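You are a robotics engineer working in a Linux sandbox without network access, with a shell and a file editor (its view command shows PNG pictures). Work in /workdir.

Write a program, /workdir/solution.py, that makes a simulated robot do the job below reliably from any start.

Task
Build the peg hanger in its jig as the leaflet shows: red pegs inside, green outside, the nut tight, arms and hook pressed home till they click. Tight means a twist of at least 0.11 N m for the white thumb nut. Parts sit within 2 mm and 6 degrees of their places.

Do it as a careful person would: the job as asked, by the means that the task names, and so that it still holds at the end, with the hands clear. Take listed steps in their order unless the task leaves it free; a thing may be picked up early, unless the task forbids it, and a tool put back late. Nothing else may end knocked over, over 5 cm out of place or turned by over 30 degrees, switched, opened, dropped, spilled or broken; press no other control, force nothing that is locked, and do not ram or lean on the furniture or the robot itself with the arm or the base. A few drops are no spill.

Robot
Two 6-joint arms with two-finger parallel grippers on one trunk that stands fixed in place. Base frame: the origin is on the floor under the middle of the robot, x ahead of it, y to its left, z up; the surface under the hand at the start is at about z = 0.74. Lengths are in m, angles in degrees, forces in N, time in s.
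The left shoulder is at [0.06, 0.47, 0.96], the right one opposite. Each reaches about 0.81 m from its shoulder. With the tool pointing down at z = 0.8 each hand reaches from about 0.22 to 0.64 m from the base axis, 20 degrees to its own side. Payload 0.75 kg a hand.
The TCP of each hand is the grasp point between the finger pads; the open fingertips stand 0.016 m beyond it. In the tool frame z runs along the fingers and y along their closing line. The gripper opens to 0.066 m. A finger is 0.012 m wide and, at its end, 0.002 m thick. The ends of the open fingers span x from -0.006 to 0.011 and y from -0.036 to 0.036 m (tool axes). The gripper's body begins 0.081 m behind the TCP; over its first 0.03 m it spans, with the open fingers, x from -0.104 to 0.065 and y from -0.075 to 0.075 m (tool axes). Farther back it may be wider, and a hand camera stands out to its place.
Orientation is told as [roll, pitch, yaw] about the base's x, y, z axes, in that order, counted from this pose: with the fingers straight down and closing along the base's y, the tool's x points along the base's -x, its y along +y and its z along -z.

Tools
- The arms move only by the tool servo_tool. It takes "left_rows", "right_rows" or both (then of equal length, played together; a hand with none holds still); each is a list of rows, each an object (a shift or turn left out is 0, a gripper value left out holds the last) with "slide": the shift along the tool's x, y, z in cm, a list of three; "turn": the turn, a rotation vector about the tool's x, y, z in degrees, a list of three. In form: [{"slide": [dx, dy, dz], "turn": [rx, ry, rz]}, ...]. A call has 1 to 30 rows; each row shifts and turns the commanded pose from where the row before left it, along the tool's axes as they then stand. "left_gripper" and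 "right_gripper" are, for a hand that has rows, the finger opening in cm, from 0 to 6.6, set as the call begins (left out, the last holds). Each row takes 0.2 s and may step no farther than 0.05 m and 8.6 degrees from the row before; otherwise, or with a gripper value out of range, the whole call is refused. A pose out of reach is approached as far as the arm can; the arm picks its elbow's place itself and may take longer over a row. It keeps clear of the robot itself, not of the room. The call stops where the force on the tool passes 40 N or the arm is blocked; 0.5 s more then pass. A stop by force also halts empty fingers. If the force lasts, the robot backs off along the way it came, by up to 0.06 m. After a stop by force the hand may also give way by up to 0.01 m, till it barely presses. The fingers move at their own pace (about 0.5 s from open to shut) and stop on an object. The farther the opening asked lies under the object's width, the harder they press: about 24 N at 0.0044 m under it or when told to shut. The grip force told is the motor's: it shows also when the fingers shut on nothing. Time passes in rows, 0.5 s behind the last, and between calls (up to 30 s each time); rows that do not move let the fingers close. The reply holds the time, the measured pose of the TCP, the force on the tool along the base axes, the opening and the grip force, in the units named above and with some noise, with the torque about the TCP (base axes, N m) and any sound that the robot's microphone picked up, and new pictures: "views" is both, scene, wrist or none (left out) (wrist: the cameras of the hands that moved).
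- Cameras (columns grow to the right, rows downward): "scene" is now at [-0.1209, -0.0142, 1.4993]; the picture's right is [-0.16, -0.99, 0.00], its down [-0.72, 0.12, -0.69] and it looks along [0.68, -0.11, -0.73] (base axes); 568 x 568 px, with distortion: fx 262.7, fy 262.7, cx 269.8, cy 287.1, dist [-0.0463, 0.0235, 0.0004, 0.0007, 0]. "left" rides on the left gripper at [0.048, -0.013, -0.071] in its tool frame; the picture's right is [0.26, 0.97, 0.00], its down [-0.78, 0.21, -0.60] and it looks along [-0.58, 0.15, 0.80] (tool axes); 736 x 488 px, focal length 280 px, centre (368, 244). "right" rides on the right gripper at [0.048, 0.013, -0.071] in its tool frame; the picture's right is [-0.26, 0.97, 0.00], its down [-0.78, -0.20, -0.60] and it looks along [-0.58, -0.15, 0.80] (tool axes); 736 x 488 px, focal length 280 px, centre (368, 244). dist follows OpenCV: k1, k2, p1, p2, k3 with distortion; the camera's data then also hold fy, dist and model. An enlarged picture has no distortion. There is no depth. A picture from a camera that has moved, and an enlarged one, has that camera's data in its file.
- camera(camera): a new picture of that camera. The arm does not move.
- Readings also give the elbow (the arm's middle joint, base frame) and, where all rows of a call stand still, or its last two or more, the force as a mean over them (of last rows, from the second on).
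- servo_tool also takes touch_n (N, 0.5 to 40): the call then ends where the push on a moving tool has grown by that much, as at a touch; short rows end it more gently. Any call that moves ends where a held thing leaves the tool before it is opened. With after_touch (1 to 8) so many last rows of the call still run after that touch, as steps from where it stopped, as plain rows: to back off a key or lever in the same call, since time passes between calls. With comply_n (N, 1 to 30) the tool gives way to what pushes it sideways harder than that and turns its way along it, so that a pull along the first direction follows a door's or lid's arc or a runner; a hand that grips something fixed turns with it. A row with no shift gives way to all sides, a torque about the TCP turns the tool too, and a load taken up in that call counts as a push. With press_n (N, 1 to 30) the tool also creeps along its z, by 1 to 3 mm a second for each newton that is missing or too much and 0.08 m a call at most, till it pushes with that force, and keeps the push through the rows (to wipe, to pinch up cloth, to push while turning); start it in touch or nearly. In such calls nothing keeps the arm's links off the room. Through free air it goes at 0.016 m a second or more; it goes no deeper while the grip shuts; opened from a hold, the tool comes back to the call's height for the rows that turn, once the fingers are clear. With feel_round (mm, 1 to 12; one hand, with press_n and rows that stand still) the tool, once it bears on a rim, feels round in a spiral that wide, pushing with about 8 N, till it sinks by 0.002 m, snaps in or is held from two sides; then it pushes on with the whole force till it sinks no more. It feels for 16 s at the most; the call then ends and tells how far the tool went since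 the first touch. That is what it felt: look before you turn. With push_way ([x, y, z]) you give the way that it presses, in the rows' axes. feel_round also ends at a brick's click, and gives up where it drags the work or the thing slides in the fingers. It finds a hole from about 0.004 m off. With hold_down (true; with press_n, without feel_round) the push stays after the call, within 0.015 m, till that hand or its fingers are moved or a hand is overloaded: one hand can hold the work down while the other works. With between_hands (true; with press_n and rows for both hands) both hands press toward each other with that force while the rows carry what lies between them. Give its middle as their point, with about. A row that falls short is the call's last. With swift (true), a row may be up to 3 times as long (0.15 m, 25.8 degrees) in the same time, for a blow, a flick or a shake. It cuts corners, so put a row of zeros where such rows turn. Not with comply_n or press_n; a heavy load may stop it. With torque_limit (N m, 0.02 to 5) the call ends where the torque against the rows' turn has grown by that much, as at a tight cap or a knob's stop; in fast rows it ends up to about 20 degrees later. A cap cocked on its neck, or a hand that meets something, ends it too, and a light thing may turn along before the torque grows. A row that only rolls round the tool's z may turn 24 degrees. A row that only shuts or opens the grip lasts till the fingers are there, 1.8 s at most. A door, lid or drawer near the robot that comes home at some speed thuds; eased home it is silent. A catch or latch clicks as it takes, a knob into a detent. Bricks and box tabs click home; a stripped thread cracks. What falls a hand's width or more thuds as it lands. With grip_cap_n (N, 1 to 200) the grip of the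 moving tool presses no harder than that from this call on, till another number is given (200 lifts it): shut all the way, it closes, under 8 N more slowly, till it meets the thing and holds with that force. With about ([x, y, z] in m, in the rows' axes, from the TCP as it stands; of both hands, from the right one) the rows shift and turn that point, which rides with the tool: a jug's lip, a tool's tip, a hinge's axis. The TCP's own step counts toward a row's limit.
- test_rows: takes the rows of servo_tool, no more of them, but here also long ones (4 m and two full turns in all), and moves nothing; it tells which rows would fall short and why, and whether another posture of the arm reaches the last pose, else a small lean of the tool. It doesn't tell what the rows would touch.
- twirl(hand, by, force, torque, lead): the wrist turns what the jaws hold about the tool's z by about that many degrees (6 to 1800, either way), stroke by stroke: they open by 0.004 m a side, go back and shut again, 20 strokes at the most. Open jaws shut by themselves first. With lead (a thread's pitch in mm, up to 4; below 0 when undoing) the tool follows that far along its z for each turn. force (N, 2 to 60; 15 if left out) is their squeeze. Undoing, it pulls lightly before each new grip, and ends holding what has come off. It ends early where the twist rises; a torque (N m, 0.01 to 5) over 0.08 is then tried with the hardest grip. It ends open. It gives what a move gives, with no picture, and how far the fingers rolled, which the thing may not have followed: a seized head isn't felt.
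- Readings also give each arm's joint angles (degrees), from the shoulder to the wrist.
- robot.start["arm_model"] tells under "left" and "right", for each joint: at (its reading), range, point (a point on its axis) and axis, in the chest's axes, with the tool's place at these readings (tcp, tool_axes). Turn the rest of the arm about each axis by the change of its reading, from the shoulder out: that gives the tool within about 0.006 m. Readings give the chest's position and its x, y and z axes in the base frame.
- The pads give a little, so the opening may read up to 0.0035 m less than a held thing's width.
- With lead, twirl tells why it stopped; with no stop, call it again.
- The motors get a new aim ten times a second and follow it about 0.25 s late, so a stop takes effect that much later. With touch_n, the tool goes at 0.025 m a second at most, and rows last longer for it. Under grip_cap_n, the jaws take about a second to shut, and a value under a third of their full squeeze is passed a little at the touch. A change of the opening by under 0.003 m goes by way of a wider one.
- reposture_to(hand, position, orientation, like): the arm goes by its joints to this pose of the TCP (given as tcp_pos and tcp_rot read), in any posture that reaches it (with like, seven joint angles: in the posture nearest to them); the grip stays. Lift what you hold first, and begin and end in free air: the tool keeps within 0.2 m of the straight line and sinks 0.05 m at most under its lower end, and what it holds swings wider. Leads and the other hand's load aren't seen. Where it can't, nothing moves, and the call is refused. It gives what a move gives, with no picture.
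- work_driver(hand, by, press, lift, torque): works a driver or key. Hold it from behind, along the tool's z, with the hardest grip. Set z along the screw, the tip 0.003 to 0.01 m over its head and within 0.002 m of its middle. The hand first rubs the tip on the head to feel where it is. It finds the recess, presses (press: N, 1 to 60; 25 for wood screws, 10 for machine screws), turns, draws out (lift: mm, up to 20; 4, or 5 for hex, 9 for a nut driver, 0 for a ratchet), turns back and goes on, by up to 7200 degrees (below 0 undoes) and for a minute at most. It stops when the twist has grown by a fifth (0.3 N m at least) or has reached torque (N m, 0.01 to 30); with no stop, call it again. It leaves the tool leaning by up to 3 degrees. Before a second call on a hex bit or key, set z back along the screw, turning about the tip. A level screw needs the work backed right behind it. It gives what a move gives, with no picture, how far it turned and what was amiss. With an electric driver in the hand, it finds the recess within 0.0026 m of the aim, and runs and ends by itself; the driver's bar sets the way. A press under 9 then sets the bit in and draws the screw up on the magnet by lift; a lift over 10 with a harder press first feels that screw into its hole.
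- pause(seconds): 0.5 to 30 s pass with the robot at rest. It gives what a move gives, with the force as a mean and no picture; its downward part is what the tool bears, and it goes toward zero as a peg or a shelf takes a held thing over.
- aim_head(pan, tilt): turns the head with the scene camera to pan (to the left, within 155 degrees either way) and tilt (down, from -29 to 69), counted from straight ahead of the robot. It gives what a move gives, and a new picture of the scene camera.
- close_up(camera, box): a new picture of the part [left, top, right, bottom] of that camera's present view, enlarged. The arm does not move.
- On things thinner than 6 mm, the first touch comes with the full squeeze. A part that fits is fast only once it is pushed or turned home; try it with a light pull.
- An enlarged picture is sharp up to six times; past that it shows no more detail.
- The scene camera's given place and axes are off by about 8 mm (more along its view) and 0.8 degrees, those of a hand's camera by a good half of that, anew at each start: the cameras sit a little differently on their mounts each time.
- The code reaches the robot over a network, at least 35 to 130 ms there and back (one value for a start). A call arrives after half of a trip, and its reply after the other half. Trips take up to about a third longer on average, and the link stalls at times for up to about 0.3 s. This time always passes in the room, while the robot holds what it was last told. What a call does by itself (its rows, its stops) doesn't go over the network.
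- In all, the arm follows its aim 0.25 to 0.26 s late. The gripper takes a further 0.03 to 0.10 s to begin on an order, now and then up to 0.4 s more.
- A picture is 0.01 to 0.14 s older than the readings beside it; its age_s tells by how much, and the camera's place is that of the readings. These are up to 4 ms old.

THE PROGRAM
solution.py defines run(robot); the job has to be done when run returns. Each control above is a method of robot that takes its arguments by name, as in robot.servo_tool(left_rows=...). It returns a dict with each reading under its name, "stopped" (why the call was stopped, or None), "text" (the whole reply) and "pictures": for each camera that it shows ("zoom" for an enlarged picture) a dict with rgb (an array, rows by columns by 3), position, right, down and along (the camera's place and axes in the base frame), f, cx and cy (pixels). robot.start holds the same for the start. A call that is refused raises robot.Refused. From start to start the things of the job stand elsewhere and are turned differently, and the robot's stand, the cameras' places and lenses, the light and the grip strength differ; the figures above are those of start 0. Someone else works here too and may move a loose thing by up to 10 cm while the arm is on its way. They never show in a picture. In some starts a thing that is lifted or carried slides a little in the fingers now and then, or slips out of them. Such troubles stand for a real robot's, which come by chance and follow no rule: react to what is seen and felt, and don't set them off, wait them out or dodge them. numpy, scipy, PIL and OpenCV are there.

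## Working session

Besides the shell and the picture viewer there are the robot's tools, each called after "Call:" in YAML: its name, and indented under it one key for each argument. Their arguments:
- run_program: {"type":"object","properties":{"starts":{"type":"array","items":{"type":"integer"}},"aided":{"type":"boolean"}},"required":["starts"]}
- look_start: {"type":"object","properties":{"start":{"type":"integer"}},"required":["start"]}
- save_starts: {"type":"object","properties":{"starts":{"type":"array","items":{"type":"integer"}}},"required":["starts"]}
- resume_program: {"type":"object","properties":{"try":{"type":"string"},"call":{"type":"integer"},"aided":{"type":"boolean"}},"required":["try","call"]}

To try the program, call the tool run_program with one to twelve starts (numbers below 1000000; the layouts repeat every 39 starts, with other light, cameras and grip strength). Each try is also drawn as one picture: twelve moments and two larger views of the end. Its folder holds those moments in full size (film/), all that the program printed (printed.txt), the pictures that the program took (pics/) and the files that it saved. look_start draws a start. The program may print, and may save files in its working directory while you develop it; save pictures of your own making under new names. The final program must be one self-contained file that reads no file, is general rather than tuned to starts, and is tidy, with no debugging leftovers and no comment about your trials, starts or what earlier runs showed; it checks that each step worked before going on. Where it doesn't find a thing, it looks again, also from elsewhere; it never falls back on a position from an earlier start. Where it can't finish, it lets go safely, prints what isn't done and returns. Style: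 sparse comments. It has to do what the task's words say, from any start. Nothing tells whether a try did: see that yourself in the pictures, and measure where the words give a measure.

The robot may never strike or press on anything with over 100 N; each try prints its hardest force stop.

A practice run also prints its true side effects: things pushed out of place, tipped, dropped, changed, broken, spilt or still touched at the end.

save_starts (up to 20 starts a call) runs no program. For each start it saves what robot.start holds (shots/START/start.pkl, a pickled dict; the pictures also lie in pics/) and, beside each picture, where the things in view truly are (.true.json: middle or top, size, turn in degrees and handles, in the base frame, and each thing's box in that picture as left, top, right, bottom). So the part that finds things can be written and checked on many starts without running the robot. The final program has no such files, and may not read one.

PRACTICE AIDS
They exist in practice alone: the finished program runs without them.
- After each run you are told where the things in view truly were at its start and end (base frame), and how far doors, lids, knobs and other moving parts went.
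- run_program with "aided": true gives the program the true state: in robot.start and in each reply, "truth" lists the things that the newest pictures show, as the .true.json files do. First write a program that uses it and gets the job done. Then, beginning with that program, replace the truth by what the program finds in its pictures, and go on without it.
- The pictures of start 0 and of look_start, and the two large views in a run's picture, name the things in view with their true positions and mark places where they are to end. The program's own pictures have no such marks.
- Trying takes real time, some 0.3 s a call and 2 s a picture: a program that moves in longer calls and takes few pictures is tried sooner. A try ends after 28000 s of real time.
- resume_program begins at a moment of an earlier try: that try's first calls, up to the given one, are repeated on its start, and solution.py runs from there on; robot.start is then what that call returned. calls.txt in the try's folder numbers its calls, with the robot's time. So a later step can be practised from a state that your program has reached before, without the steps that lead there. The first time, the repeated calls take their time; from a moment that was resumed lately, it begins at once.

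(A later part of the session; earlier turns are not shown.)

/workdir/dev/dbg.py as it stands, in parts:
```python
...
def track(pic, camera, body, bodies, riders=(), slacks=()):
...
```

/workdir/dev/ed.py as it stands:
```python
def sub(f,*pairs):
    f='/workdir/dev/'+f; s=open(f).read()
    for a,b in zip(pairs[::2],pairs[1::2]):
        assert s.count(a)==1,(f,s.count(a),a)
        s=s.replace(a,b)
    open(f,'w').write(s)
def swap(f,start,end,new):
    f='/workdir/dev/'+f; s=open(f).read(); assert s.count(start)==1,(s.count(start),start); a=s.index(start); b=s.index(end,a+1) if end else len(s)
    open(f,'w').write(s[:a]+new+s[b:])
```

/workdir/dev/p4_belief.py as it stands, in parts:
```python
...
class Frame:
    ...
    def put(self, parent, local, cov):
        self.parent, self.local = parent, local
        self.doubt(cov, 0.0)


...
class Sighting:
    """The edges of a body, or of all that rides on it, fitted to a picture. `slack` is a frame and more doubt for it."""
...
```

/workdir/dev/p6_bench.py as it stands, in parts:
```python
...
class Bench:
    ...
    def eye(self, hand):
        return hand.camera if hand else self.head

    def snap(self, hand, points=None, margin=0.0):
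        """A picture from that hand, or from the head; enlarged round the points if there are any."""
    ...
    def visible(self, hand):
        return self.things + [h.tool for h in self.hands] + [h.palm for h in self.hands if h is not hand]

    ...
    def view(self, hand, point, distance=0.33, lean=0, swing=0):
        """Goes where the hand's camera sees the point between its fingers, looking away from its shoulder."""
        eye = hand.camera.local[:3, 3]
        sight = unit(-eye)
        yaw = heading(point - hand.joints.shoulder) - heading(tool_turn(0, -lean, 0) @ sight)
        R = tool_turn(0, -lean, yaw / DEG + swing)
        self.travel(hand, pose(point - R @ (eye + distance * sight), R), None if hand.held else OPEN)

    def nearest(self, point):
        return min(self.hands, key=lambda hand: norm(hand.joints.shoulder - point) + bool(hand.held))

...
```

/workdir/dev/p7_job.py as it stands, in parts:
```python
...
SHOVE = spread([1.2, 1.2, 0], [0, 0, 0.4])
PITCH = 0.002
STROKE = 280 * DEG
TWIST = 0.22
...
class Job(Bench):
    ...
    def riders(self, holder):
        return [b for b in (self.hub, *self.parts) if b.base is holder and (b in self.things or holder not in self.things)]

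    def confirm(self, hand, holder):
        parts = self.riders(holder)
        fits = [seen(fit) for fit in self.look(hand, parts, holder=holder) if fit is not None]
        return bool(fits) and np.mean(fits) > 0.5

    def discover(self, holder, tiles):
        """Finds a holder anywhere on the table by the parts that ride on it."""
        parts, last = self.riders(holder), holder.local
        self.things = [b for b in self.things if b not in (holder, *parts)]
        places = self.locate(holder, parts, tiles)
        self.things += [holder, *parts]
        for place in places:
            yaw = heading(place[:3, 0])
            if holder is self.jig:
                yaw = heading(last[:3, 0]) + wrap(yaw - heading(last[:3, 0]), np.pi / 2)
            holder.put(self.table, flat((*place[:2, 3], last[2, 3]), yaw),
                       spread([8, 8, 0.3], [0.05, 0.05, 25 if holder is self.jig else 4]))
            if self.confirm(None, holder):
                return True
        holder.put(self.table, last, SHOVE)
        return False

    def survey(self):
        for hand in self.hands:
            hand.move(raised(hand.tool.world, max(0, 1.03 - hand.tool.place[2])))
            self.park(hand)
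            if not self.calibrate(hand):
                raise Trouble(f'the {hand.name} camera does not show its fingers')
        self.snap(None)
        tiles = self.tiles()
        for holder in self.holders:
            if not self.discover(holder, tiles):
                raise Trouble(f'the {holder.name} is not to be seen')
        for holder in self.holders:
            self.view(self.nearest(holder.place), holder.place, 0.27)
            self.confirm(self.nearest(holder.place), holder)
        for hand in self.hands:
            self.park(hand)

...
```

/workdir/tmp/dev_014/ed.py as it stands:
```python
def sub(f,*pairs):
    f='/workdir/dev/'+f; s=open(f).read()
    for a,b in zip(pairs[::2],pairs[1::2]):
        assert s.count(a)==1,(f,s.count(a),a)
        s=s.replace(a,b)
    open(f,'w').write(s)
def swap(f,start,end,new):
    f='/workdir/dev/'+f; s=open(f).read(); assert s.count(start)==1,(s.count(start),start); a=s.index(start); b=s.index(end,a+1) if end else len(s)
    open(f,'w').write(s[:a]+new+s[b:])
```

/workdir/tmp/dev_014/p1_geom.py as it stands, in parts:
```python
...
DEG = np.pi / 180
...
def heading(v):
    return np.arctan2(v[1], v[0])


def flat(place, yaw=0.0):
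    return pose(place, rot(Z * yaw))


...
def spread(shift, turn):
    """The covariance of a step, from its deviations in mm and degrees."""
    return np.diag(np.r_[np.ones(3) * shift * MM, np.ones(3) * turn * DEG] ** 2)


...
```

Call:
run_program:
  starts: [3,4,5,6,7,8,9,10,11,12]

```text
start 3: the program ran to its end; ended at 1170 s after 966 calls; force stops 0; side effects: hanger arm is still touched; picture: runs/015_start3/film.png
truly, at the start (base frame, m): white hanger arm middle [0.614, 0.245, 0.759], turned 0.0 degrees; red hanging peg middle [0.524, -0.375, 0.792], turned -89.0 degrees; green hanging peg middle [0.604, -0.374, 0.792], turned -89.0 degrees; white hanger arm middle [0.614, 0.185, 0.759], turned 0.0 degrees; red hanging peg middle [0.525, -0.425, 0.792], turned -89.0 degrees; green hanging peg middle [0.605, -0.424, 0.792], turned -89.0 degrees; white hanger arm middle [0.614, 0.125, 0.759], turned 0.0 degrees; red hanging peg middle [0.525, -0.475, 0.792], turned -89.0 degrees; green hanging peg middle [0.605, -0.474, 0.792], turned -89.0 degrees; white hanger arm middle [0.614, 0.065, 0.759], turned 0.0 degrees; red hanging peg middle [0.526, -0.525, 0.792], turned -89.0 degrees; green hanging peg middle [0.606, -0.524, 0.792], turned -89.0 degrees; purple cover disc middle [0.495, 0.235, 0.754], turned 90.0 degrees; white thumb nut middle [0.495, 0.155, 0.755], turned 90.0 degrees; purple swivel hook middle [0.495, 0.075, 0.795], turned -90.0 degrees; purple hanger hub middle [0.555, -0.15, 0.84], turned -90.0 degrees
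truly, at the end (base frame, m): white hanger arm middle [0.593, -0.21, 0.853], turned -58.0 degrees; red hanging peg middle [0.524, -0.375, 0.792], turned -89.0 degrees; green hanging peg middle [0.604, -0.374, 0.792], turned -89.0 degrees; white hanger arm middle [0.612, 0.186, 0.759], turned -1.0 degrees; red hanging peg middle [0.525, -0.425, 0.792], turned -89.0 degrees; green hanging peg middle [0.605, -0.424, 0.792], turned -89.0 degrees; white hanger arm middle [0.612, 0.126, 0.759], turned -1.0 degrees; red hanging peg middle [0.525, -0.475, 0.792], turned -89.0 degrees; green hanging peg middle [0.605, -0.474, 0.792], turned -89.0 degrees; white hanger arm middle [0.611, 0.066, 0.759], turned -1.0 degrees; red hanging peg middle [0.526, -0.525, 0.792], turned -89.0 degrees; green hanging peg middle [0.606, -0.524, 0.792], turned -89.0 degrees; purple cover disc middle [0.494, 0.237, 0.754], turned 89.0 degrees; white thumb nut middle [0.493, 0.157, 0.755], turned 89.0 degrees; purple swivel hook middle [0.332, -0.083, 0.786], turned -89.0 degrees; purple hanger hub middle [0.555, -0.149, 0.84], turned -90.0 degrees
206 the arm does not go in; trying again
307 the arm does not go in; trying again
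424 the arm does not go in; trying again
495 the place for the arm is not where it was; trying again
630 the arm does not go in; trying again
740 the arm does not go in; trying again
850 the arm does not go in; trying again
966 the arm does not go in; trying again
966 <run_path>.Trouble: the arm does not go in

start 4: the program ran to its end; ended at 356 s after 232 calls; force stops 0; side effects: none; picture: runs/015_start4/film.png
truly, at the start (base frame, m): white hanger arm middle [0.62, 0.239, 0.759], turned -2.0 degrees; red hanging peg middle [0.524, -0.384, 0.792], turned -93.0 degrees; green hanging peg middle [0.604, -0.389, 0.792], turned -93.0 degrees; white hanger arm middle [0.618, 0.179, 0.759], turned -2.0 degrees; red hanging peg middle [0.522, -0.434, 0.792], turned -93.0 degrees; green hanging peg middle [0.601, -0.439, 0.792], turned -93.0 degrees; white hanger arm middle [0.616, 0.119, 0.759], turned -2.0 degrees; red hanging peg middle [0.519, -0.484, 0.792], turned -93.0 degrees; green hanging peg middle [0.599, -0.489, 0.792], turned -93.0 degrees; white hanger arm middle [0.613, 0.059, 0.759], turned -2.0 degrees; red hanging peg middle [0.516, -0.534, 0.792], turned -93.0 degrees; green hanging peg middle [0.596, -0.538, 0.792], turned -93.0 degrees; purple cover disc middle [0.502, 0.233, 0.754], turned 88.0 degrees; white thumb nut middle [0.498, 0.153, 0.755], turned 88.0 degrees; purple swivel hook middle [0.495, 0.073, 0.795], turned -92.0 degrees; purple hanger hub middle [0.555, -0.15, 0.84], turned -90.0 degrees
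truly, at the end (base frame, m): white hanger arm middle [0.175, -0.437, 0.745], turned 86.0 degrees; red hanging peg middle [0.524, -0.384, 0.792], turned -93.0 degrees; green hanging peg middle [0.604, -0.389, 0.792], turned -93.0 degrees; white hanger arm middle [0.618, 0.179, 0.759], turned -2.0 degrees; red hanging peg middle [0.522, -0.434, 0.792], turned -93.0 degrees; green hanging peg middle [0.601, -0.439, 0.792], turned -93.0 degrees; white hanger arm middle [0.616, 0.119, 0.759], turned -2.0 degrees; red hanging peg middle [0.519, -0.484, 0.792], turned -93.0 degrees; green hanging peg middle [0.599, -0.489, 0.792], turned -93.0 degrees; white hanger arm middle [0.613, 0.059, 0.759], turned -2.0 degrees; red hanging peg middle [0.516, -0.534, 0.792], turned -93.0 degrees; green hanging peg middle [0.596, -0.538, 0.792], turned -93.0 degrees; purple cover disc middle [0.502, 0.233, 0.754], turned 88.0 degrees; white thumb nut middle [0.498, 0.153, 0.755], turned 88.0 degrees; purple swivel hook middle [0.33, -0.092, 0.786], turned -91.0 degrees; dish cloth middle [0.316, 0.494, 0.74], its own corners [[0.189, 0.624, 0.741], [0.184, 0.375, 0.741], [0.437, 0.368, 0.741], [0.441, 0.617, 0.741]], 100% lying open
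173 the arm does not click; trying again
191 the arm is not to be seen in the fingers; trying again
232 <run_path>.Trouble: there is no way to grip the arm

start 5: the program ran to its end; ended at 229 s after 160 calls; force stops 0; side effects: hanger arm is still touched; picture: runs/015_start5/film.png
truly, at the start (base frame, m): white hanger arm middle [0.614, 0.245, 0.759], turned 0.0 degrees; red hanging peg middle [0.522, -0.377, 0.792], turned -94.0 degrees; green hanging peg middle [0.602, -0.383, 0.792], turned -94.0 degrees; white hanger arm middle [0.614, 0.185, 0.759], turned 0.0 degrees; red hanging peg middle [0.518, -0.427, 0.792], turned -94.0 degrees; green hanging peg middle [0.598, -0.433, 0.792], turned -94.0 degrees; white hanger arm middle [0.614, 0.125, 0.759], turned 0.0 degrees; red hanging peg middle [0.514, -0.477, 0.792], turned -94.0 degrees; green hanging peg middle [0.594, -0.483, 0.792], turned -94.0 degrees; white hanger arm middle [0.614, 0.065, 0.759], turned 0.0 degrees; red hanging peg middle [0.511, -0.527, 0.792], turned -94.0 degrees; green hanging peg middle [0.59, -0.533, 0.792], turned -94.0 degrees; purple cover disc middle [0.495, 0.235, 0.754], turned 90.0 degrees; white thumb nut middle [0.495, 0.155, 0.755], turned 90.0 degrees; purple swivel hook middle [0.495, 0.075, 0.795], turned -90.0 degrees; purple hanger hub middle [0.555, -0.15, 0.84], turned -90.0 degrees
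truly, at the end (base frame, m): white hanger arm middle [0.344, -0.495, 0.965], turned -2.0 degrees; red hanging peg middle [0.522, -0.377, 0.792], turned -94.0 degrees; green hanging peg middle [0.602, -0.383, 0.792], turned -94.0 degrees; white hanger arm middle [0.613, 0.185, 0.759], turned 0.0 degrees; red hanging peg middle [0.518, -0.427, 0.792], turned -94.0 degrees; green hanging peg middle [0.598, -0.433, 0.792], turned -94.0 degrees; white hanger arm middle [0.613, 0.125, 0.759], turned 0.0 degrees; red hanging peg middle [0.514, -0.477, 0.792], turned -94.0 degrees; green hanging peg middle [0.594, -0.483, 0.792], turned -94.0 degrees; white hanger arm middle [0.613, 0.065, 0.759], turned 0.0 degrees; red hanging peg middle [0.511, -0.527, 0.792], turned -94.0 degrees; green hanging peg middle [0.59, -0.533, 0.792], turned -94.0 degrees; purple cover disc middle [0.495, 0.235, 0.754], turned 90.0 degrees; white thumb nut middle [0.495, 0.155, 0.755], turned 90.0 degrees; purple swivel hook middle [0.334, -0.087, 0.786], turned -90.0 degrees; dish cloth middle [0.316, 0.494, 0.74], its own corners [[0.189, 0.624, 0.741], [0.184, 0.375, 0.741], [0.437, 0.368, 0.741], [0.441, 0.617, 0.741]], 100% lying open
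144 the place for the arm is not where it was; trying again
160 <run_path>.Trouble: the hub is not to be seen in its jig

start 6: the program ran to its end; ended at 1034 s after 761 calls; force stops 0; side effects: hanger arm is still touched; picture: runs/015_start6/film.png
truly, at the start (base frame, m): white hanger arm middle [0.614, 0.245, 0.759], turned 0.0 degrees; red hanging peg middle [0.526, -0.369, 0.792], turned -91.0 degrees; green hanging peg middle [0.606, -0.37, 0.792], turned -91.0 degrees; white hanger arm middle [0.614, 0.185, 0.759], turned 0.0 degrees; red hanging peg middle [0.526, -0.419, 0.792], turned -91.0 degrees; green hanging peg middle [0.606, -0.42, 0.792], turned -91.0 degrees; white hanger arm middle [0.614, 0.125, 0.759], turned 0.0 degrees; red hanging peg middle [0.525, -0.469, 0.792], turned -91.0 degrees; green hanging peg middle [0.605, -0.47, 0.792], turned -91.0 degrees; white hanger arm middle [0.614, 0.065, 0.759], turned 0.0 degrees; red hanging peg middle [0.524, -0.519, 0.792], turned -91.0 degrees; green hanging peg middle [0.604, -0.52, 0.792], turned -91.0 degrees; purple cover disc middle [0.495, 0.235, 0.754], turned 90.0 degrees; white thumb nut middle [0.495, 0.155, 0.755], turned 90.0 degrees; purple swivel hook middle [0.495, 0.075, 0.795], turned -90.0 degrees; arm board middle [0.575, 0.155, 0.75], turned -90.0 degrees
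truly, at the end (base frame, m): white hanger arm middle [0.613, -0.191, 0.841], turned -35.0 degrees; red hanging peg middle [0.526, -0.369, 0.792], turned -91.0 degrees; green hanging peg middle [0.606, -0.37, 0.792], turned -91.0 degrees; white hanger arm middle [0.613, 0.185, 0.759], turned 0.0 degrees; red hanging peg middle [0.526, -0.419, 0.792], turned -91.0 degrees; green hanging peg middle [0.606, -0.42, 0.792], turned -91.0 degrees; white hanger arm middle [0.613, 0.125, 0.759], turned 0.0 degrees; red hanging peg middle [0.525, -0.469, 0.792], turned -91.0 degrees; green hanging peg middle [0.605, -0.47, 0.792], turned -91.0 degrees; white hanger arm middle [0.613, 0.065, 0.759], turned 0.0 degrees; red hanging peg middle [0.524, -0.519, 0.792], turned -91.0 degrees; green hanging peg middle [0.604, -0.52, 0.792], turned -91.0 degrees; purple cover disc middle [0.494, 0.235, 0.754], turned 90.0 degrees; white thumb nut middle [0.494, 0.155, 0.755], turned 90.0 degrees; purple swivel hook middle [0.327, -0.097, 0.786], turned -90.0 degrees; purple hanger hub middle [0.554, -0.15, 0.84], turned -90.0 degrees
181 the arm does not go in; trying again
268 the place for the arm is not where it was; trying again
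294 the place for the arm is not where it was; trying again
333 the place for the arm is not where it was; trying again
439 the arm does not go in; trying again
547 the arm does not go in; trying again
652 the arm does not go in; trying again
761 the arm does not go in; trying again
761 <run_path>.Trouble: the arm does not go in

start 7: the program ran to its end; ended at 839 s after 601 calls; force stops 0; side effects: hanger arm is still touched; picture: runs/015_start7/film.png
truly, at the start (base frame, m): white hanger arm middle [0.614, 0.245, 0.759], turned 0.0 degrees; red hanging peg middle [0.506, -0.384, 0.792], turned -86.0 degrees; green hanging peg middle [0.586, -0.378, 0.792], turned -86.0 degrees; white hanger arm middle [0.614, 0.185, 0.759], turned 0.0 degrees; red hanging peg middle [0.51, -0.434, 0.792], turned -86.0 degrees; green hanging peg middle [0.59, -0.427, 0.792], turned -86.0 degrees; white hanger arm middle [0.614, 0.125, 0.759], turned 0.0 degrees; red hanging peg middle [0.514, -0.483, 0.792], turned -86.0 degrees; green hanging peg middle [0.594, -0.477, 0.792], turned -86.0 degrees; white hanger arm middle [0.614, 0.065, 0.759], turned 0.0 degrees; red hanging peg middle [0.518, -0.533, 0.792], turned -86.0 degrees; green hanging peg middle [0.598, -0.527, 0.792], turned -86.0 degrees; purple cover disc middle [0.495, 0.235, 0.754], turned 90.0 degrees; white thumb nut middle [0.495, 0.155, 0.755], turned 90.0 degrees; purple swivel hook middle [0.495, 0.075, 0.795], turned -90.0 degrees; peg board middle [0.562, -0.455, 0.777], turned -86.0 degrees
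truly, at the end (base frame, m): white hanger arm middle [0.614, -0.195, 0.855], turned -37.0 degrees; red hanging peg middle [0.506, -0.384, 0.792], turned -86.0 degrees; green hanging peg middle [0.586, -0.378, 0.792], turned -86.0 degrees; white hanger arm middle [0.613, 0.185, 0.759], turned 0.0 degrees; red hanging peg middle [0.51, -0.434, 0.792], turned -86.0 degrees; green hanging peg middle [0.59, -0.427, 0.792], turned -86.0 degrees; white hanger arm middle [0.613, 0.125, 0.759], turned 0.0 degrees; red hanging peg middle [0.514, -0.483, 0.792], turned -86.0 degrees; green hanging peg middle [0.594, -0.477, 0.792], turned -86.0 degrees; white hanger arm middle [0.613, 0.065, 0.759], turned 0.0 degrees; red hanging peg middle [0.518, -0.533, 0.792], turned -86.0 degrees; green hanging peg middle [0.598, -0.527, 0.792], turned -86.0 degrees; purple cover disc middle [0.495, 0.235, 0.754], turned 90.0 degrees; white thumb nut middle [0.495, 0.155, 0.755], turned 90.0 degrees; purple swivel hook middle [0.335, -0.092, 0.786], turned -89.0 degrees; purple hanger hub middle [0.554, -0.15, 0.84], turned -90.0 degrees
196 the arm does not go in; trying again
314 the arm does not go in; trying again
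417 the arm does not go in; trying again
520 the arm does not go in; trying again
536 the left arm did not follow; trying again
567 the place for the arm is not where it was; trying again
584 the arm is not to be seen in the fingers; trying again
601 the arm is not to be seen in the fingers; trying again
601 <run_path>.Trouble: the arm is not to be seen in the fingers

start 8: the program ran to its end; ended at 673 s after 447 calls; force stops 0; side effects: hanger arm is still touched; picture: runs/015_start8/film.png
truly, at the start (base frame, m): white hanger arm middle [0.616, 0.254, 0.759], turned -3.0 degrees; red hanging peg middle [0.52, -0.377, 0.792], turned -89.0 degrees; green hanging peg middle [0.6, -0.376, 0.792], turned -89.0 degrees; white hanger arm middle [0.613, 0.194, 0.759], turned -3.0 degrees; red hanging peg middle [0.521, -0.427, 0.792], turned -89.0 degrees; green hanging peg middle [0.601, -0.426, 0.792], turned -89.0 degrees; white hanger arm middle [0.61, 0.134, 0.759], turned -3.0 degrees; red hanging peg middle [0.522, -0.477, 0.792], turned -89.0 degrees; green hanging peg middle [0.602, -0.476, 0.792], turned -89.0 degrees; white hanger arm middle [0.608, 0.074, 0.759], turned -3.0 degrees; red hanging peg middle [0.524, -0.527, 0.792], turned -89.0 degrees; green hanging peg middle [0.604, -0.526, 0.792], turned -89.0 degrees; purple cover disc middle [0.497, 0.249, 0.754], turned 87.0 degrees; white thumb nut middle [0.494, 0.169, 0.755], turned 87.0 degrees; purple swivel hook middle [0.49, 0.089, 0.795], turned -93.0 degrees; peg board middle [0.572, -0.451, 0.777], turned -89.0 degrees
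truly, at the end (base frame, m): white hanger arm middle [0.611, -0.199, 0.856], turned -42.0 degrees; red hanging peg middle [0.52, -0.377, 0.792], turned -89.0 degrees; green hanging peg middle [0.6, -0.376, 0.792], turned -89.0 degrees; white hanger arm middle [0.613, 0.194, 0.759], turned -3.0 degrees; red hanging peg middle [0.521, -0.427, 0.792], turned -89.0 degrees; green hanging peg middle [0.601, -0.426, 0.792], turned -89.0 degrees; white hanger arm middle [0.61, 0.134, 0.759], turned -3.0 degrees; red hanging peg middle [0.522, -0.477, 0.792], turned -89.0 degrees; green hanging peg middle [0.602, -0.476, 0.792], turned -89.0 degrees; white hanger arm middle [0.608, 0.074, 0.759], turned -3.0 degrees; red hanging peg middle [0.524, -0.527, 0.792], turned -89.0 degrees; green hanging peg middle [0.604, -0.526, 0.792], turned -89.0 degrees; purple cover disc middle [0.497, 0.249, 0.754], turned 87.0 degrees; white thumb nut middle [0.494, 0.169, 0.755], turned 87.0 degrees; purple swivel hook middle [0.33, -0.09, 0.786], turned -89.0 degrees; purple hanger hub middle [0.555, -0.15, 0.84], turned -91.0 degrees
188 the arm does not go in; trying again
261 the arm does not go in; trying again
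334 the place for the arm is not where it was; trying again
385 the place for the arm is not where it was; trying again
399 the place for the arm is not where it was; trying again
417 the arm is not to be seen in the fingers; trying again
431 the place for the arm is not where it was; trying again
447 the place for the arm is not where it was; trying again
447 <run_path>.Trouble: the place for the arm is not where it was

start 9: the program ran to its end; ended at 655 s after 444 calls; force stops 0; side effects: hanger arm is still touched; picture: runs/015_start9/film.png
truly, at the start (base frame, m): white hanger arm middle [0.609, 0.245, 0.759], turned 3.0 degrees; red hanging peg middle [0.519, -0.38, 0.792], turned -86.0 degrees; green hanging peg middle [0.598, -0.374, 0.792], turned -86.0 degrees; white hanger arm middle [0.612, 0.185, 0.759], turned 3.0 degrees; red hanging peg middle [0.522, -0.43, 0.792], turned -86.0 degrees; green hanging peg middle [0.602, -0.424, 0.792], turned -86.0 degrees; white hanger arm middle [0.615, 0.125, 0.759], turned 3.0 degrees; red hanging peg middle [0.526, -0.48, 0.792], turned -86.0 degrees; green hanging peg middle [0.606, -0.474, 0.792], turned -86.0 degrees; white hanger arm middle [0.619, 0.065, 0.759], turned 3.0 degrees; red hanging peg middle [0.53, -0.53, 0.792], turned -86.0 degrees; green hanging peg middle [0.61, -0.524, 0.792], turned -86.0 degrees; purple cover disc middle [0.491, 0.229, 0.754], turned 93.0 degrees; white thumb nut middle [0.496, 0.149, 0.755], turned 93.0 degrees; purple swivel hook middle [0.5, 0.069, 0.795], turned -87.0 degrees; arm board middle [0.575, 0.153, 0.75], turned -87.0 degrees
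truly, at the end (base frame, m): white hanger arm middle [0.618, -0.195, 0.846], turned -35.0 degrees; red hanging peg middle [0.519, -0.38, 0.792], turned -86.0 degrees; green hanging peg middle [0.598, -0.374, 0.792], turned -86.0 degrees; white hanger arm middle [0.612, 0.185, 0.759], turned 3.0 degrees; red hanging peg middle [0.522, -0.43, 0.792], turned -86.0 degrees; green hanging peg middle [0.602, -0.424, 0.792], turned -86.0 degrees; white hanger arm middle [0.615, 0.125, 0.759], turned 3.0 degrees; red hanging peg middle [0.526, -0.48, 0.792], turned -86.0 degrees; green hanging peg middle [0.606, -0.474, 0.792], turned -86.0 degrees; white hanger arm middle [0.618, 0.065, 0.759], turned 3.0 degrees; red hanging peg middle [0.53, -0.53, 0.792], turned -86.0 degrees; green hanging peg middle [0.61, -0.524, 0.792], turned -86.0 degrees; purple cover disc middle [0.491, 0.228, 0.754], turned 93.0 degrees; white thumb nut middle [0.495, 0.149, 0.755], turned 93.0 degrees; purple swivel hook middle [0.332, -0.093, 0.786], turned -90.0 degrees; purple hanger hub middle [0.555, -0.15, 0.84], turned -90.0 degrees
175 the place for the arm is not where it was; trying again
236 the place for the arm is not where it was; trying again
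251 the place for the arm is not where it was; trying again
266 the place for the arm is not where it was; trying again
281 the place for the arm is not where it was; trying again
379 the arm does not go in; trying again
423 the arm does not go in; trying again
444 the place for the arm is not where it was; trying again
444 <run_path>.Trouble: the place for the arm is not where it was

start 10: the program ran to its end; ended at 718 s after 517 calls; force stops 0; side effects: hanger arm is still touched; picture: runs/015_start10/film.png
truly, at the start (base frame, m): white hanger arm middle [0.621, 0.273, 0.759], turned 0.0 degrees; red hanging peg middle [0.519, -0.387, 0.792], turned -89.0 degrees; green hanging peg middle [0.599, -0.386, 0.792], turned -89.0 degrees; white hanger arm middle [0.621, 0.213, 0.759], turned 0.0 degrees; red hanging peg middle [0.519, -0.437, 0.792], turned -89.0 degrees; green hanging peg middle [0.599, -0.436, 0.792], turned -89.0 degrees; white hanger arm middle [0.621, 0.153, 0.759], turned 0.0 degrees; red hanging peg middle [0.52, -0.487, 0.792], turned -89.0 degrees; green hanging peg middle [0.6, -0.486, 0.792], turned -89.0 degrees; white hanger arm middle [0.621, 0.093, 0.759], turned 0.0 degrees; red hanging peg middle [0.521, -0.537, 0.792], turned -89.0 degrees; green hanging peg middle [0.601, -0.536, 0.792], turned -89.0 degrees; purple cover disc middle [0.503, 0.263, 0.754], turned 90.0 degrees; white thumb nut middle [0.503, 0.183, 0.755], turned 90.0 degrees; purple swivel hook middle [0.503, 0.103, 0.795], turned -90.0 degrees; peg board middle [0.57, -0.461, 0.777], turned -89.0 degrees
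truly, at the end (base frame, m): white hanger arm middle [0.618, -0.191, 0.842], turned -32.0 degrees; red hanging peg middle [0.519, -0.387, 0.792], turned -89.0 degrees; green hanging peg middle [0.599, -0.386, 0.792], turned -89.0 degrees; white hanger arm middle [0.621, 0.214, 0.759], turned 0.0 degrees; red hanging peg middle [0.519, -0.437, 0.792], turned -89.0 degrees; green hanging peg middle [0.599, -0.436, 0.792], turned -89.0 degrees; white hanger arm middle [0.621, 0.154, 0.759], turned 0.0 degrees; red hanging peg middle [0.52, -0.487, 0.792], turned -89.0 degrees; green hanging peg middle [0.6, -0.486, 0.792], turned -89.0 degrees; white hanger arm middle [0.621, 0.094, 0.759], turned 0.0 degrees; red hanging peg middle [0.521, -0.537, 0.792], turned -89.0 degrees; green hanging peg middle [0.601, -0.536, 0.792], turned -89.0 degrees; purple cover disc middle [0.502, 0.263, 0.754], turned 90.0 degrees; white thumb nut middle [0.502, 0.183, 0.755], turned 90.0 degrees; purple swivel hook middle [0.329, -0.093, 0.786], turned -90.0 degrees; purple hanger hub middle [0.554, -0.15, 0.84], turned -90.0 degrees
189 the arm does not go in; trying again
260 the place for the arm is not where it was; trying again
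275 the place for the arm is not where it was; trying again
290 the place for the arm is not where it was; trying again
315 the place for the arm is not where it was; trying again
427 the arm does not go in; trying again
485 the place for the arm is not where it was; trying again
517 the place for the arm is not where it was; trying again
517 <run_path>.Trouble: the place for the arm is not where it was

start 11: the program ran to its end; ended at 615 s after 419 calls; force stops 0; side effects: none; picture: runs/015_start11/film.png
truly, at the start (base frame, m): white hanger arm middle [0.613, 0.245, 0.759], turned 0.0 degrees; red hanging peg middle [0.523, -0.378, 0.792], turned -95.0 degrees; green hanging peg middle [0.603, -0.385, 0.792], turned -95.0 degrees; white hanger arm middle [0.613, 0.185, 0.759], turned 0.0 degrees; red hanging peg middle [0.519, -0.428, 0.792], turned -95.0 degrees; green hanging peg middle [0.598, -0.435, 0.792], turned -95.0 degrees; white hanger arm middle [0.613, 0.125, 0.759], turned 0.0 degrees; red hanging peg middle [0.515, -0.478, 0.792], turned -95.0 degrees; green hanging peg middle [0.594, -0.485, 0.792], turned -95.0 degrees; white hanger arm middle [0.613, 0.065, 0.759], turned 0.0 degrees; red hanging peg middle [0.51, -0.528, 0.792], turned -95.0 degrees; green hanging peg middle [0.59, -0.535, 0.792], turned -95.0 degrees; purple cover disc middle [0.495, 0.235, 0.754], turned 90.0 degrees; white thumb nut middle [0.495, 0.155, 0.755], turned 90.0 degrees; purple swivel hook middle [0.495, 0.075, 0.795], turned -90.0 degrees; arm board middle [0.575, 0.155, 0.75], turned -90.0 degrees
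truly, at the end (base frame, m): white hanger arm middle [0.323, -0.057, 0.752], turned 0.0 degrees; red hanging peg middle [0.523, -0.378, 0.792], turned -95.0 degrees; green hanging peg middle [0.603, -0.385, 0.792], turned -95.0 degrees; white hanger arm middle [0.613, 0.185, 0.759], turned 0.0 degrees; red hanging peg middle [0.519, -0.428, 0.792], turned -95.0 degrees; green hanging peg middle [0.598, -0.435, 0.792], turned -95.0 degrees; white hanger arm middle [0.613, 0.125, 0.759], turned 0.0 degrees; red hanging peg middle [0.515, -0.478, 0.792], turned -95.0 degrees; green hanging peg middle [0.594, -0.485, 0.792], turned -95.0 degrees; white hanger arm middle [0.613, 0.065, 0.759], turned 0.0 degrees; red hanging peg middle [0.51, -0.528, 0.792], turned -95.0 degrees; green hanging peg middle [0.59, -0.535, 0.792], turned -95.0 degrees; purple cover disc middle [0.495, 0.236, 0.754], turned 90.0 degrees; white thumb nut middle [0.495, 0.156, 0.755], turned 90.0 degrees; purple swivel hook middle [0.268, -0.1, 0.747], turned -78.0 degrees; dish cloth middle [0.316, 0.494, 0.74], its own corners [[0.188, 0.624, 0.741], [0.184, 0.375, 0.741], [0.437, 0.368, 0.741], [0.441, 0.618, 0.741]], 100% lying open
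125 the arm does not go in; trying again
155 the arm slipped out; trying again
228 the arm does not go in; trying again
336 the arm does not go in; trying again
390 the right arm did not follow; trying again
419 <run_path>.Trouble: there is no way to grip the arm

start 12: the program ran to its end; ended at 993 s after 707 calls; force stops 1, the hardest at 40 N; side effects: hanger arm is still touched; picture: runs/015_start12/film.png
truly, at the start (base frame, m): white hanger arm middle [0.613, 0.245, 0.759], turned 0.0 degrees; red hanging peg middle [0.508, -0.383, 0.792], turned -90.0 degrees; green hanging peg middle [0.588, -0.384, 0.792], turned -90.0 degrees; white hanger arm middle [0.613, 0.185, 0.759], turned 0.0 degrees; red hanging peg middle [0.508, -0.433, 0.792], turned -90.0 degrees; green hanging peg middle [0.588, -0.434, 0.792], turned -90.0 degrees; white hanger arm middle [0.613, 0.125, 0.759], turned 0.0 degrees; red hanging peg middle [0.507, -0.483, 0.792], turned -90.0 degrees; green hanging peg middle [0.587, -0.484, 0.792], turned -90.0 degrees; white hanger arm middle [0.613, 0.065, 0.759], turned 0.0 degrees; red hanging peg middle [0.507, -0.533, 0.792], turned -90.0 degrees; green hanging peg middle [0.587, -0.534, 0.792], turned -90.0 degrees; purple cover disc middle [0.495, 0.235, 0.754], turned 90.0 degrees; white thumb nut middle [0.495, 0.155, 0.755], turned 90.0 degrees; purple swivel hook middle [0.495, 0.075, 0.795], turned -90.0 degrees; arm board middle [0.575, 0.155, 0.75], turned -90.0 degrees
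truly, at the end (base frame, m): white hanger arm middle [0.579, -0.185, 0.878], turned -39.0 degrees; red hanging peg middle [0.508, -0.383, 0.792], turned -90.0 degrees; green hanging peg middle [0.588, -0.384, 0.792], turned -90.0 degrees; white hanger arm middle [0.614, 0.185, 0.759], turned 0.0 degrees; red hanging peg middle [0.508, -0.433, 0.792], turned -90.0 degrees; green hanging peg middle [0.588, -0.434, 0.792], turned -90.0 degrees; white hanger arm middle [0.613, 0.125, 0.759], turned 0.0 degrees; red hanging peg middle [0.507, -0.483, 0.792], turned -90.0 degrees; green hanging peg middle [0.587, -0.484, 0.792], turned -90.0 degrees; white hanger arm middle [0.613, 0.065, 0.759], turned 0.0 degrees; red hanging peg middle [0.507, -0.533, 0.792], turned -90.0 degrees; green hanging peg middle [0.587, -0.534, 0.792], turned -90.0 degrees; purple cover disc middle [0.495, 0.235, 0.754], turned 90.0 degrees; white thumb nut middle [0.495, 0.155, 0.755], turned 90.0 degrees; purple swivel hook middle [0.322, -0.086, 0.786], turned -69.0 degrees; purple hanger hub middle [0.533, -0.137, 0.841], turned -90.0 degrees
174 the place for the arm is not where it was; trying again
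285 the arm does not go in; trying again
341 the place for the arm is not where it was; trying again
491 the arm does not go in; trying again
582 the arm does not go in; trying again
638 the arm is not to be seen in the fingers; trying again
695 the place for the arm is not where it was; trying again
707 the place for the arm is not where it was; trying again
707 <run_path>.Trouble: the place for the arm is not where it was
```

```bash
cd /workdir; grep -E "jig|hub" runs/015_start5/trace.txt | head -8 | cut -c1-170; echo; grep -E "jig|hub" runs/014_start3/trace.txt | head -6 | cut -c1-170; for s in 3 4 6 7 8 9 10 11 12; do grep -E "see.*(jig|hub)" runs/015_start$s/trace.txt | head -4 | awk '{printf "%s %s %s | ", $3,$4,$5}'; echo; done; cd dev; python3 view.py 015/5 3 0.7 25 28 29
```

```text
  27 >> DISCOVER jig 
  28    see scene jig 0.79 [ 3.4 -3.3  4.8] mm [  0.1 -10.6  -7.5] deg TRIED [0.79, 0.76]
  28    see scene hub 0.66 [-0.  -0.   0.3] mm [0.  0.1 0.1] deg TRIED [0.66, 0.67, 0.68]
  34    see right jig 0.83 [-3.   5.5  2.5] mm [-0.4 -0.  -0.1] deg 
  34    see right hub 0.7 [-0.4  0.9 -0.3] mm [-0.1  0.1 -0. ] deg TRIED [0.7, 0.72, 0.72]
  84    see right hub 0.63 [-0.1 -0.9 -0.4] mm [ 0.2  0.2 -0.5] deg TRIED [0.63, 0.62, 0.67]
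  85    see left hub 0.7 [-1.  -2.7  1.1] mm [ 0.4 -0.2  0.2] deg TRIED [0.7, 0.72, 0.67]
  87    see right hub 0.52 [ 0.  -0.1 -0.5] mm [ 0. -0. -0.] deg TRIED [0.52, 0.51, 0.52]

  28    see scene jig 1.0 [ 1.2 -0.3  0.3] mm [ 0.  -7.4 -9.5] deg
  28    see scene hub 0.91 [-0.  0.  0.] mm [-0.   0.  -0.1] deg
  34    see right jig 1.0 [-2.6  3.8  3. ] mm [-0.2 -0.2 -0.1] deg
  34    see right hub 0.99 [-0.2  0.4  0.9] mm [ 0.1 -0.1 -0.2] deg
  85    see right hub 1.0 [ 0.6 -0.1 -0.3] mm [-0.1  0.  -0.1] deg
  86    see left hub 1.0 [-0.9 -0.9  0.3] mm [0.  0.1 0.1] deg
scene jig 0.78 | scene hub 0.66 | right jig 0.85 | right hub 0.72 | 
scene jig 0.74 | scene hub 0.62 | right jig 0.81 | right hub 0.7 | 
scene jig 0.77 | scene hub 0.59 | right jig 0.79 | right hub 0.74 | 
scene jig 0.8 | scene hub 0.6 | right jig 0.83 | right hub 0.76 | 
scene jig 0.77 | scene hub 0.64 | right jig 0.81 | right hub 0.74 | 
scene jig 0.72 | scene hub 0.59 | right jig 0.83 | right hub 0.71 | 
scene jig 0.83 | scene hub 0.61 | right jig 0.8 | right hub 0.75 | 
scene jig 0.74 | scene hub 0.57 | right jig 0.83 | right hub 0.73 | 
scene jig 0.8 | scene hub 0.66 | right jig 0.82 | right hub 0.76 | 
```

```bash
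cd /workdir/dev; python3 - <<'E'
from ed import *
swap('p7_job.py','        for place in places:\n            yaw','        holder.put(self.table, last, SHOVE)','''        for place in places:
            holder.put(self.table, flat((*place[:2, 3], last[2, 3]), heading(place[:3, 0])), ROUGH)
            if holder is self.jig:
                self.orient(None, heading(last[:3, 0]))
            if self.confirm(None, holder):
                return True
''')
sub('p7_job.py','''    def discover(self''','''    def orient(self, hand, yaw):
        """Tries the jig at all turns within 45 degrees of `yaw`, and keeps the one that fits best."""
        parts, place, options = self.riders(self.jig), self.jig.local[:3, 3], []
        pic = self.snap(hand, np.vstack([b.points for b in parts]), 0.03)
        for turn in np.arange(-42, 43, 12) * DEG:
            self.jig.put(self.table, flat(place, yaw + turn), ROUGH)
            options.append((Sighting(pic, self.eye(hand), self.jig, self.visible(hand), parts).fit or 0, self.jig.local))
        self.jig.put(self.table, max(options, key=lambda option: option[0])[1], ROUGH)
        track(pic, self.eye(hand), self.jig, self.visible(hand), parts)

    def discover(self''','PITCH = 0.002\n','ROUGH = spread([8, 8, 0.3], [0.05, 0.05, 5])\nPITCH = 0.002\n',
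'''            self.view(self.nearest(holder.place), holder.place, 0.27)
            self.confirm(self.nearest(holder.place), holder)
''','''            hand = self.nearest(holder.place)
            self.view(hand, holder.place, 0.27)
            if holder is self.jig:
                self.orient(hand, 0)
            self.confirm(hand, holder)
''')
E
cd ..; f(){ awk -v a=$2 -v b=$3 '$1>=a && $1<=b' runs/015_start$1/trace.txt | grep -v -E "  est| see .*hub|see scene (red|green|board|rack|cover|thumb)" | cut -c1-${4:-165}; }; f 11 150 175; echo ....; f 11 383 419 | head -60
```

```text
 150    see right arm 0.73 [-0.7 -1.   0.2] mm [-0.1  0.  -0.2] deg TRIED [0.73, 0.74, 0.78]
 151 right move  at [281.4  77.  766.7] err [0.3 0.6 0.5] mm [0.2 0.3 0. ] deg w 27.0 F [-0.1 -1.   2.6] Tz 0.02 
 151 right settle True at [281.4  77.  766.7] err [0.2 0.7 0.5] mm [0.2 0.3 0. ] deg w 27.0 F [-0.1 -1.   2.6] Tz 0.02 
 152 right grip  at [281.8  77.1 766.4]  w 12.1 F [0.2 0.1 1.8] Tz 0.02 
 153 right move  at [282.1  77.1 789.1] err [ 0.3 -0.  -2.3] mm [ 0.1 -0.  -0.3] deg w 12.1 F [ 2.5  5.  -3.2] Tz -0.07 
 154    see right arm 0.58 [0.5 1.2 0.3] mm [ 0.6 -0.   0.8] deg TRIED [0.58, 0.55, 0.56]
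 154 >> ENTER right 
 155    !! servo_tool ['heard: thud', 'stopped in row 12 (right hand): the held thing left the tool; the commanded pose is now the measured one'] stopped in row 12 (
 155 PRINT the arm slipped out; trying again
 155 CKPT c0155
 155 >> WITHDRAW
 156 right move  at [336.7  51.3 991.1] err [ -5.    0.9 -11.3] mm [-0.6  0.8  0.9] deg w 0.0 F [-2.7 -2.6 -3.4] Tz -0.03 
 156 >> REVIEW
 157 right move  at [ 345.2 -495.2 1007.9] err [ 5.2  3.  -2.2] mm [ 0.3 -0.1  0.8] deg w 0.0 F [ 4.4 -0.1  1.2] Tz -0.01 
 158    see scene arm 0.94 [-0.  0.  0.] mm [-0. -0.  0.] deg 
 158    see scene arm 0.89 [-0.  -0.   0.1] mm [ 0. -0.  0.] deg 
 158    see scene arm 0.96 [-0.  -0.   0.1] mm [-0.  -0.2  0.1] deg 
 160    see scene jig 0.74 [-0.  -0.1  0.1] mm [-0. -0. -0.] deg TRIED [0.74, 0.72]
 160 CKPT c0160
 160 >> FIT arm 
 160 >> FIND arm 
 160 >> REVIEW
 161    see scene arm 0.94 [-0.  0.  0.] mm [ 0. -0. -0.] deg 
 161    see scene arm 0.88 [-0.  -0.   0.1] mm [-0. -0.  0.] deg 
 161    see scene arm 0.96 [-0.  -0.   0.1] mm [-0.  -0.1  0.1] deg 
 163    see scene jig 0.7 [ 0.  -0.1  0.1] mm [ 0.  -0.1 -0.1] deg TRIED [0.7, 0.78]
 164    see scene arm 0.1 [0. 0. 0.] mm [0. 0. 0.] deg TRIED [0.1, 0.1, 0.1]
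 165    see scene arm 0.96 [ 3.3 -4.9  2.8] mm [0.2 1.7 2.6] deg 
 165 PLAN arm right at [294.   52.8 753.6] lean 24 yaw 111
 165 >> PICK arm right 
 166 right move  at [281.9  74.2 814.3] err [-4.2  0.6 -3. ] mm [ 0.  -0.2  0.8] deg w 65.6 F [-3.5 -5.9  0.9] Tz 0.06 
 167    see right arm 0.84 [-1.8 -3.1  2. ] mm [-0.6 -0.4 -1.5] deg 
 168 right move  at [286.9  73.4 784.5] err [ 0.1 -0.4 -0.5] mm [ 0.4 -0.   0.5] deg w 26.7 F [0.2 0.7 1.6] Tz 0.00 
 169    see right arm 0.74 [-0.1 -0.3  0.8] mm [-0.2  0.1  0.1] deg TRIED [0.74, 0.72, 0.72]
 170 right move  at [288.4  72.8 766.1] err [ 1.6 -1.   1.5] mm [-0.1 -0.2 -0.3] deg w 26.7 F [-3.4 -6.1  2.5] Tz 0.05 
 171 right trim  at [287.3  75.  766.5]  w 26.7 F [-1.1 -2.2  2.4] Tz 0.03 asked [-1.6  1.  -1.5]
 172 right trim  at [287.8  75.8 765.9]  w 26.7 F [1.2 0.4 1.7] Tz 0.07 asked [-0.4 -1.4 -2.1]
 173 right trim  at [287.   72.8 761.2]  w 26.7 F [-2.5 -4.9  1.8] Tz -0.06 asked [-1.  -2.2 -1.5]
 174 right trim  at [284.9  71.5 760.9]  w 26.7 F [-2.7 -6.8  1.7] Tz -0.06 asked [-0.2  1.   3.3]
 175 right trim  at [286.2  74.8 764.8]  w 26.7 F [-2.9 -4.9 -0.1] Tz -0.07 asked [2.  2.4 3.7]
 175 right settle True at [286.2  74.8 764.8] err [-0.7  1.   0.3] mm [-0.2  0.4  0.1] deg w 26.7 F [-2.9 -4.9 -0.1] Tz -0.07 
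....
 383 right trim  at [ 582.3 -161.3  868.4]  w 12.1 F [4.4 5.8 8. ] Tz -0.02 asked [-1.2 -3.9 -1. ]
 383 REL arm tip [ 0.1  1.6 15.3] turn [ 0.7 -2.   0. ]
 384 right trim  at [ 581.4 -162.2  869. ]  w 12.1 F [5.5 6.3 8.2] Tz 0.06 asked [-1.2 -2.1 -1. ]
 384 REL arm tip [-0.2  0.6 15.8] turn [ 1.  -2.3  0. ]
 385 right trim  at [ 581.1 -162.4  869. ]  w 12.1 F [4.2 4.9 9.3] Tz 0.13 asked [-0.3 -0.9 -1. ]
 385 REL arm tip [-0.4  0.4 15.9] turn [ 1.1 -2.2 -0.2]
 386 right trim  at [ 581.  -162.5  869. ]  w 12.1 F [ 2.6  4.2 10. ] Tz 0.11 asked [ 0.2 -0.8 -1. ]
 387 right move  at [ 581.3 -160.   867.5] err [-1.5  2.8 -2.3] mm [-0.9  0.   0.6] deg w 12.1 F [ 1.3  1.4 -1.8] Tz 0.06 
 388    see right arm 0.44 [0. 0. 0.] mm [0. 0. 0.] deg TRIED [0.44, 0.2, 0.26]
 389    see left arm 0.78 [ 1.2  2.7 -4.3] mm [ 22.5  -1.7 -30.2] deg TRIED [0.12, 0.13, 0.78]
 390    !! servo_tool ['right hand out of reach, approached as far as the arm can: row 5 (row 5: joint 6 at its end (1 is at the shoulder); short by 0.003 m and 5.0 
 390 PRINT the right arm did not follow; trying again
 390 CKPT c0390
 390 >> WITHDRAW
 391    !! servo_tool ['the right wrist leant on something, up to 5 N: '] None
 391 left move  at [ 435.    13.4 1004.5] err [-1.4 -1.  -1.7] mm [-0.1  0.5  0.2] deg w 65.5 F [-0.7  1.3 -3.1] Tz 0.08 
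 392    !! servo_tool ['the right wrist leant on something, up to 5 N: '] None
 392 right move  at [ 579.  -166.4  929.4] err [  2.1  -6.2 -24.6] mm [-1.   2.6 -0.5] deg w 12.1 F [ 4.1  3.5 -4.3] Tz 0.07 
 392 >> REVIEW
 393 left move  at [ 339.1  498.8 1008.8] err [-0.9  0.6 -1.3] mm [0.1 0.2 0.2] deg w 65.5 F [ 4.  -0.1  0.6] Tz 0.04 
 395 right move  at [ 338.  -500.1 1001.1] err [-2.  -1.9 -9. ] mm [-1.2  1.8 -1. ] deg w 12.1 F [4.1 0.6 1.3] Tz 0.05 
 396    see scene arm 0.96 [-0.  0.  0.] mm [ 0. -0.  0.] deg 
 396    see scene arm 0.91 [-0.  -0.   0.1] mm [ 0. -0.  0.] deg 
 396    see scene arm 0.96 [-0. -0.  0.] mm [-0.  -0.1  0. ] deg 
 398    see scene jig 0.64 [-0.1 -0.1  0.1] mm [ 0.  -0.1 -0.2] deg TRIED [0.64, 0.69]
 399    see right arm 0.13 [0. 0. 0.] mm [0. 0. 0.] deg TRIED [0.13, 0.19, 0.15]
 399 >> SET_DOWN right
 399 >> LAY right 
 400 right move  at [324.3 -69.1 866.3] err [ 1.7 -1.9 -4.9] mm [ 0.   0.9 -0.4] deg w 12.1 F [0.6 0.7 1.6] Tz -0.01 
 401    see right arm 0.13 [0. 0. 0.] mm [0. 0. 0.] deg TRIED [0.13, 0.13, 0.06]
 402 right move  at [325.9 -69.2 849.6] err [ 3.3 -2.  -1.6] mm [ 0.2  0.6 -0.5] deg w 12.1 F [0.2 0.4 2.5] Tz -0.06 
 402 right settle True at [325.9 -69.2 849.6] err [ 3.4 -1.8 -0.4] mm [ 0.2  0.6 -0.5] deg w 12.1 F [0.2 0.4 2.5] Tz -0.06 
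 403 right move  at [324.6 -67.5 845.4] err [ 2.  -0.3  1.2] mm [ 0.3 -0.  -0.2] deg w 12.1 F [1.  1.3 4.2] Tz -0.04 
 404 right grip  at [324.3 -66.8 845.7]  w 23.0 F [0.7 1.4 5. ] Tz -0.03 
 405 right move  at [324.1 -68.3 893.6] err [-0.2 -1.4 -2.1] mm [-0.1  0.5  0. ] deg w 23.0 F [ 0.7  1.1 -3.4] Tz 0.05 
 406 right move  at [ 342.6 -499.3 1011.2] err [ 2.6 -1.1  1.1] mm [-0.  -0.4 -0. ] deg w 23.0 F [4.4 0.3 0.8] Tz 0.09 
 406 CKPT c0406
 406 >> FIT arm 
 406 >> FIND arm 
 407    see scene arm 0.02 [0. 0. 0.] mm [0. 0. 0.] deg TRIED [0.02, 0.02, 0.02]
 407 >> REVIEW
 408    see scene arm 0.94 [-0. -0.  0.] mm [ 0. -0.  0.] deg 
 408    see scene arm 0.89 [-0. -0.  0.] mm [ 0. -0.  0.] deg 
 408    see scene arm 0.96 [-0. -0.  0.] mm [-0. -0.  0.] deg 
 410    see scene jig 0.91 [ 0.   0.  -0.1] mm [ 0.  -0.1 -0.1] deg 
 411    see scene arm 0.02 [0. 0. 0.] mm [0. 0. 0.] deg TRIED [0.02, 0.02, 0.01]
 412    see scene arm 0.0 [0. 0. 0.] mm [0. 0. 0.] deg TRIED [np.float64(0.0), np.float64(0.0), np.float64(0.0)]
 413    see scene arm 0.31 [0. 0. 0.] mm [0. 0. 0.] deg TRIED [0.31, 0.2, 0.22]
 413 >> HUNT arm 
 414 SPOT arm None 1.0 [324.5 -50.6 753.4] up [ 1.  -9.9 -0.4] [0.8, 1.0, 0.41, 0.88, 0.38, 0.41, 0.89, 0.45, 0.9, 0.88, 0.41, 0.45, 0.24, 0.23, 0.19, 0.18] 3.3
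 415 right move  at [ 262.6 -149.4  935.6] err [ 1.   1.1 -1.1] mm [-0.1  0.5  0. ] deg w 65.6 F [-2.8 -3.8 -0.7] Tz 0.03 
 416 SPOT arm right 0.57 [324.4 -51.8 751.6] up [ 0.9 -9.9  0.8] [0.41, 0.33, 0.39, 0.38, 0.29, 0.57, 0.33, 0.44, 0.16, 0.15, 0.22, 0.08, 0.05, 0.14, 0.07, 0.04] 4.7
 417    see right arm 0.6 [-0.  -0.2  0.8] mm [-0.7  0.1 -0. ] deg TRIED [0.6, 0.57, 0.61]
 418 right move  at [ 340.5 -496.6 1010.7] err [0.5 1.6 0.6] mm [ 0.2  0.  -0.1] deg w 65.6 F [ 4.3 -0.1  1.2] Tz -0.07 
 419    see scene arm 0.95 [-1.2 -1.4  0.2] mm [ 0.4  1.7 -0.8] deg 
 419 Traceback (most recent call last):
 419 PRINT <run_path>.Trouble: there is no way to grip the arm
 419    left offsets [ 2.  -1.   1.4 -2.3  0.9 -4.4] mount [ 2.4 -1.3 -1.3] mm [ 0.2 -0.3  1. ] deg
 419    right offsets [ 0.3 -0.  -0.6  2.6 -1.4 -1.3] mount [-5.3  0.8  1.1] mm [-0.   0.1 -0.3] deg
 419 wall 700.9413001537323 cpu 74.571912093
```

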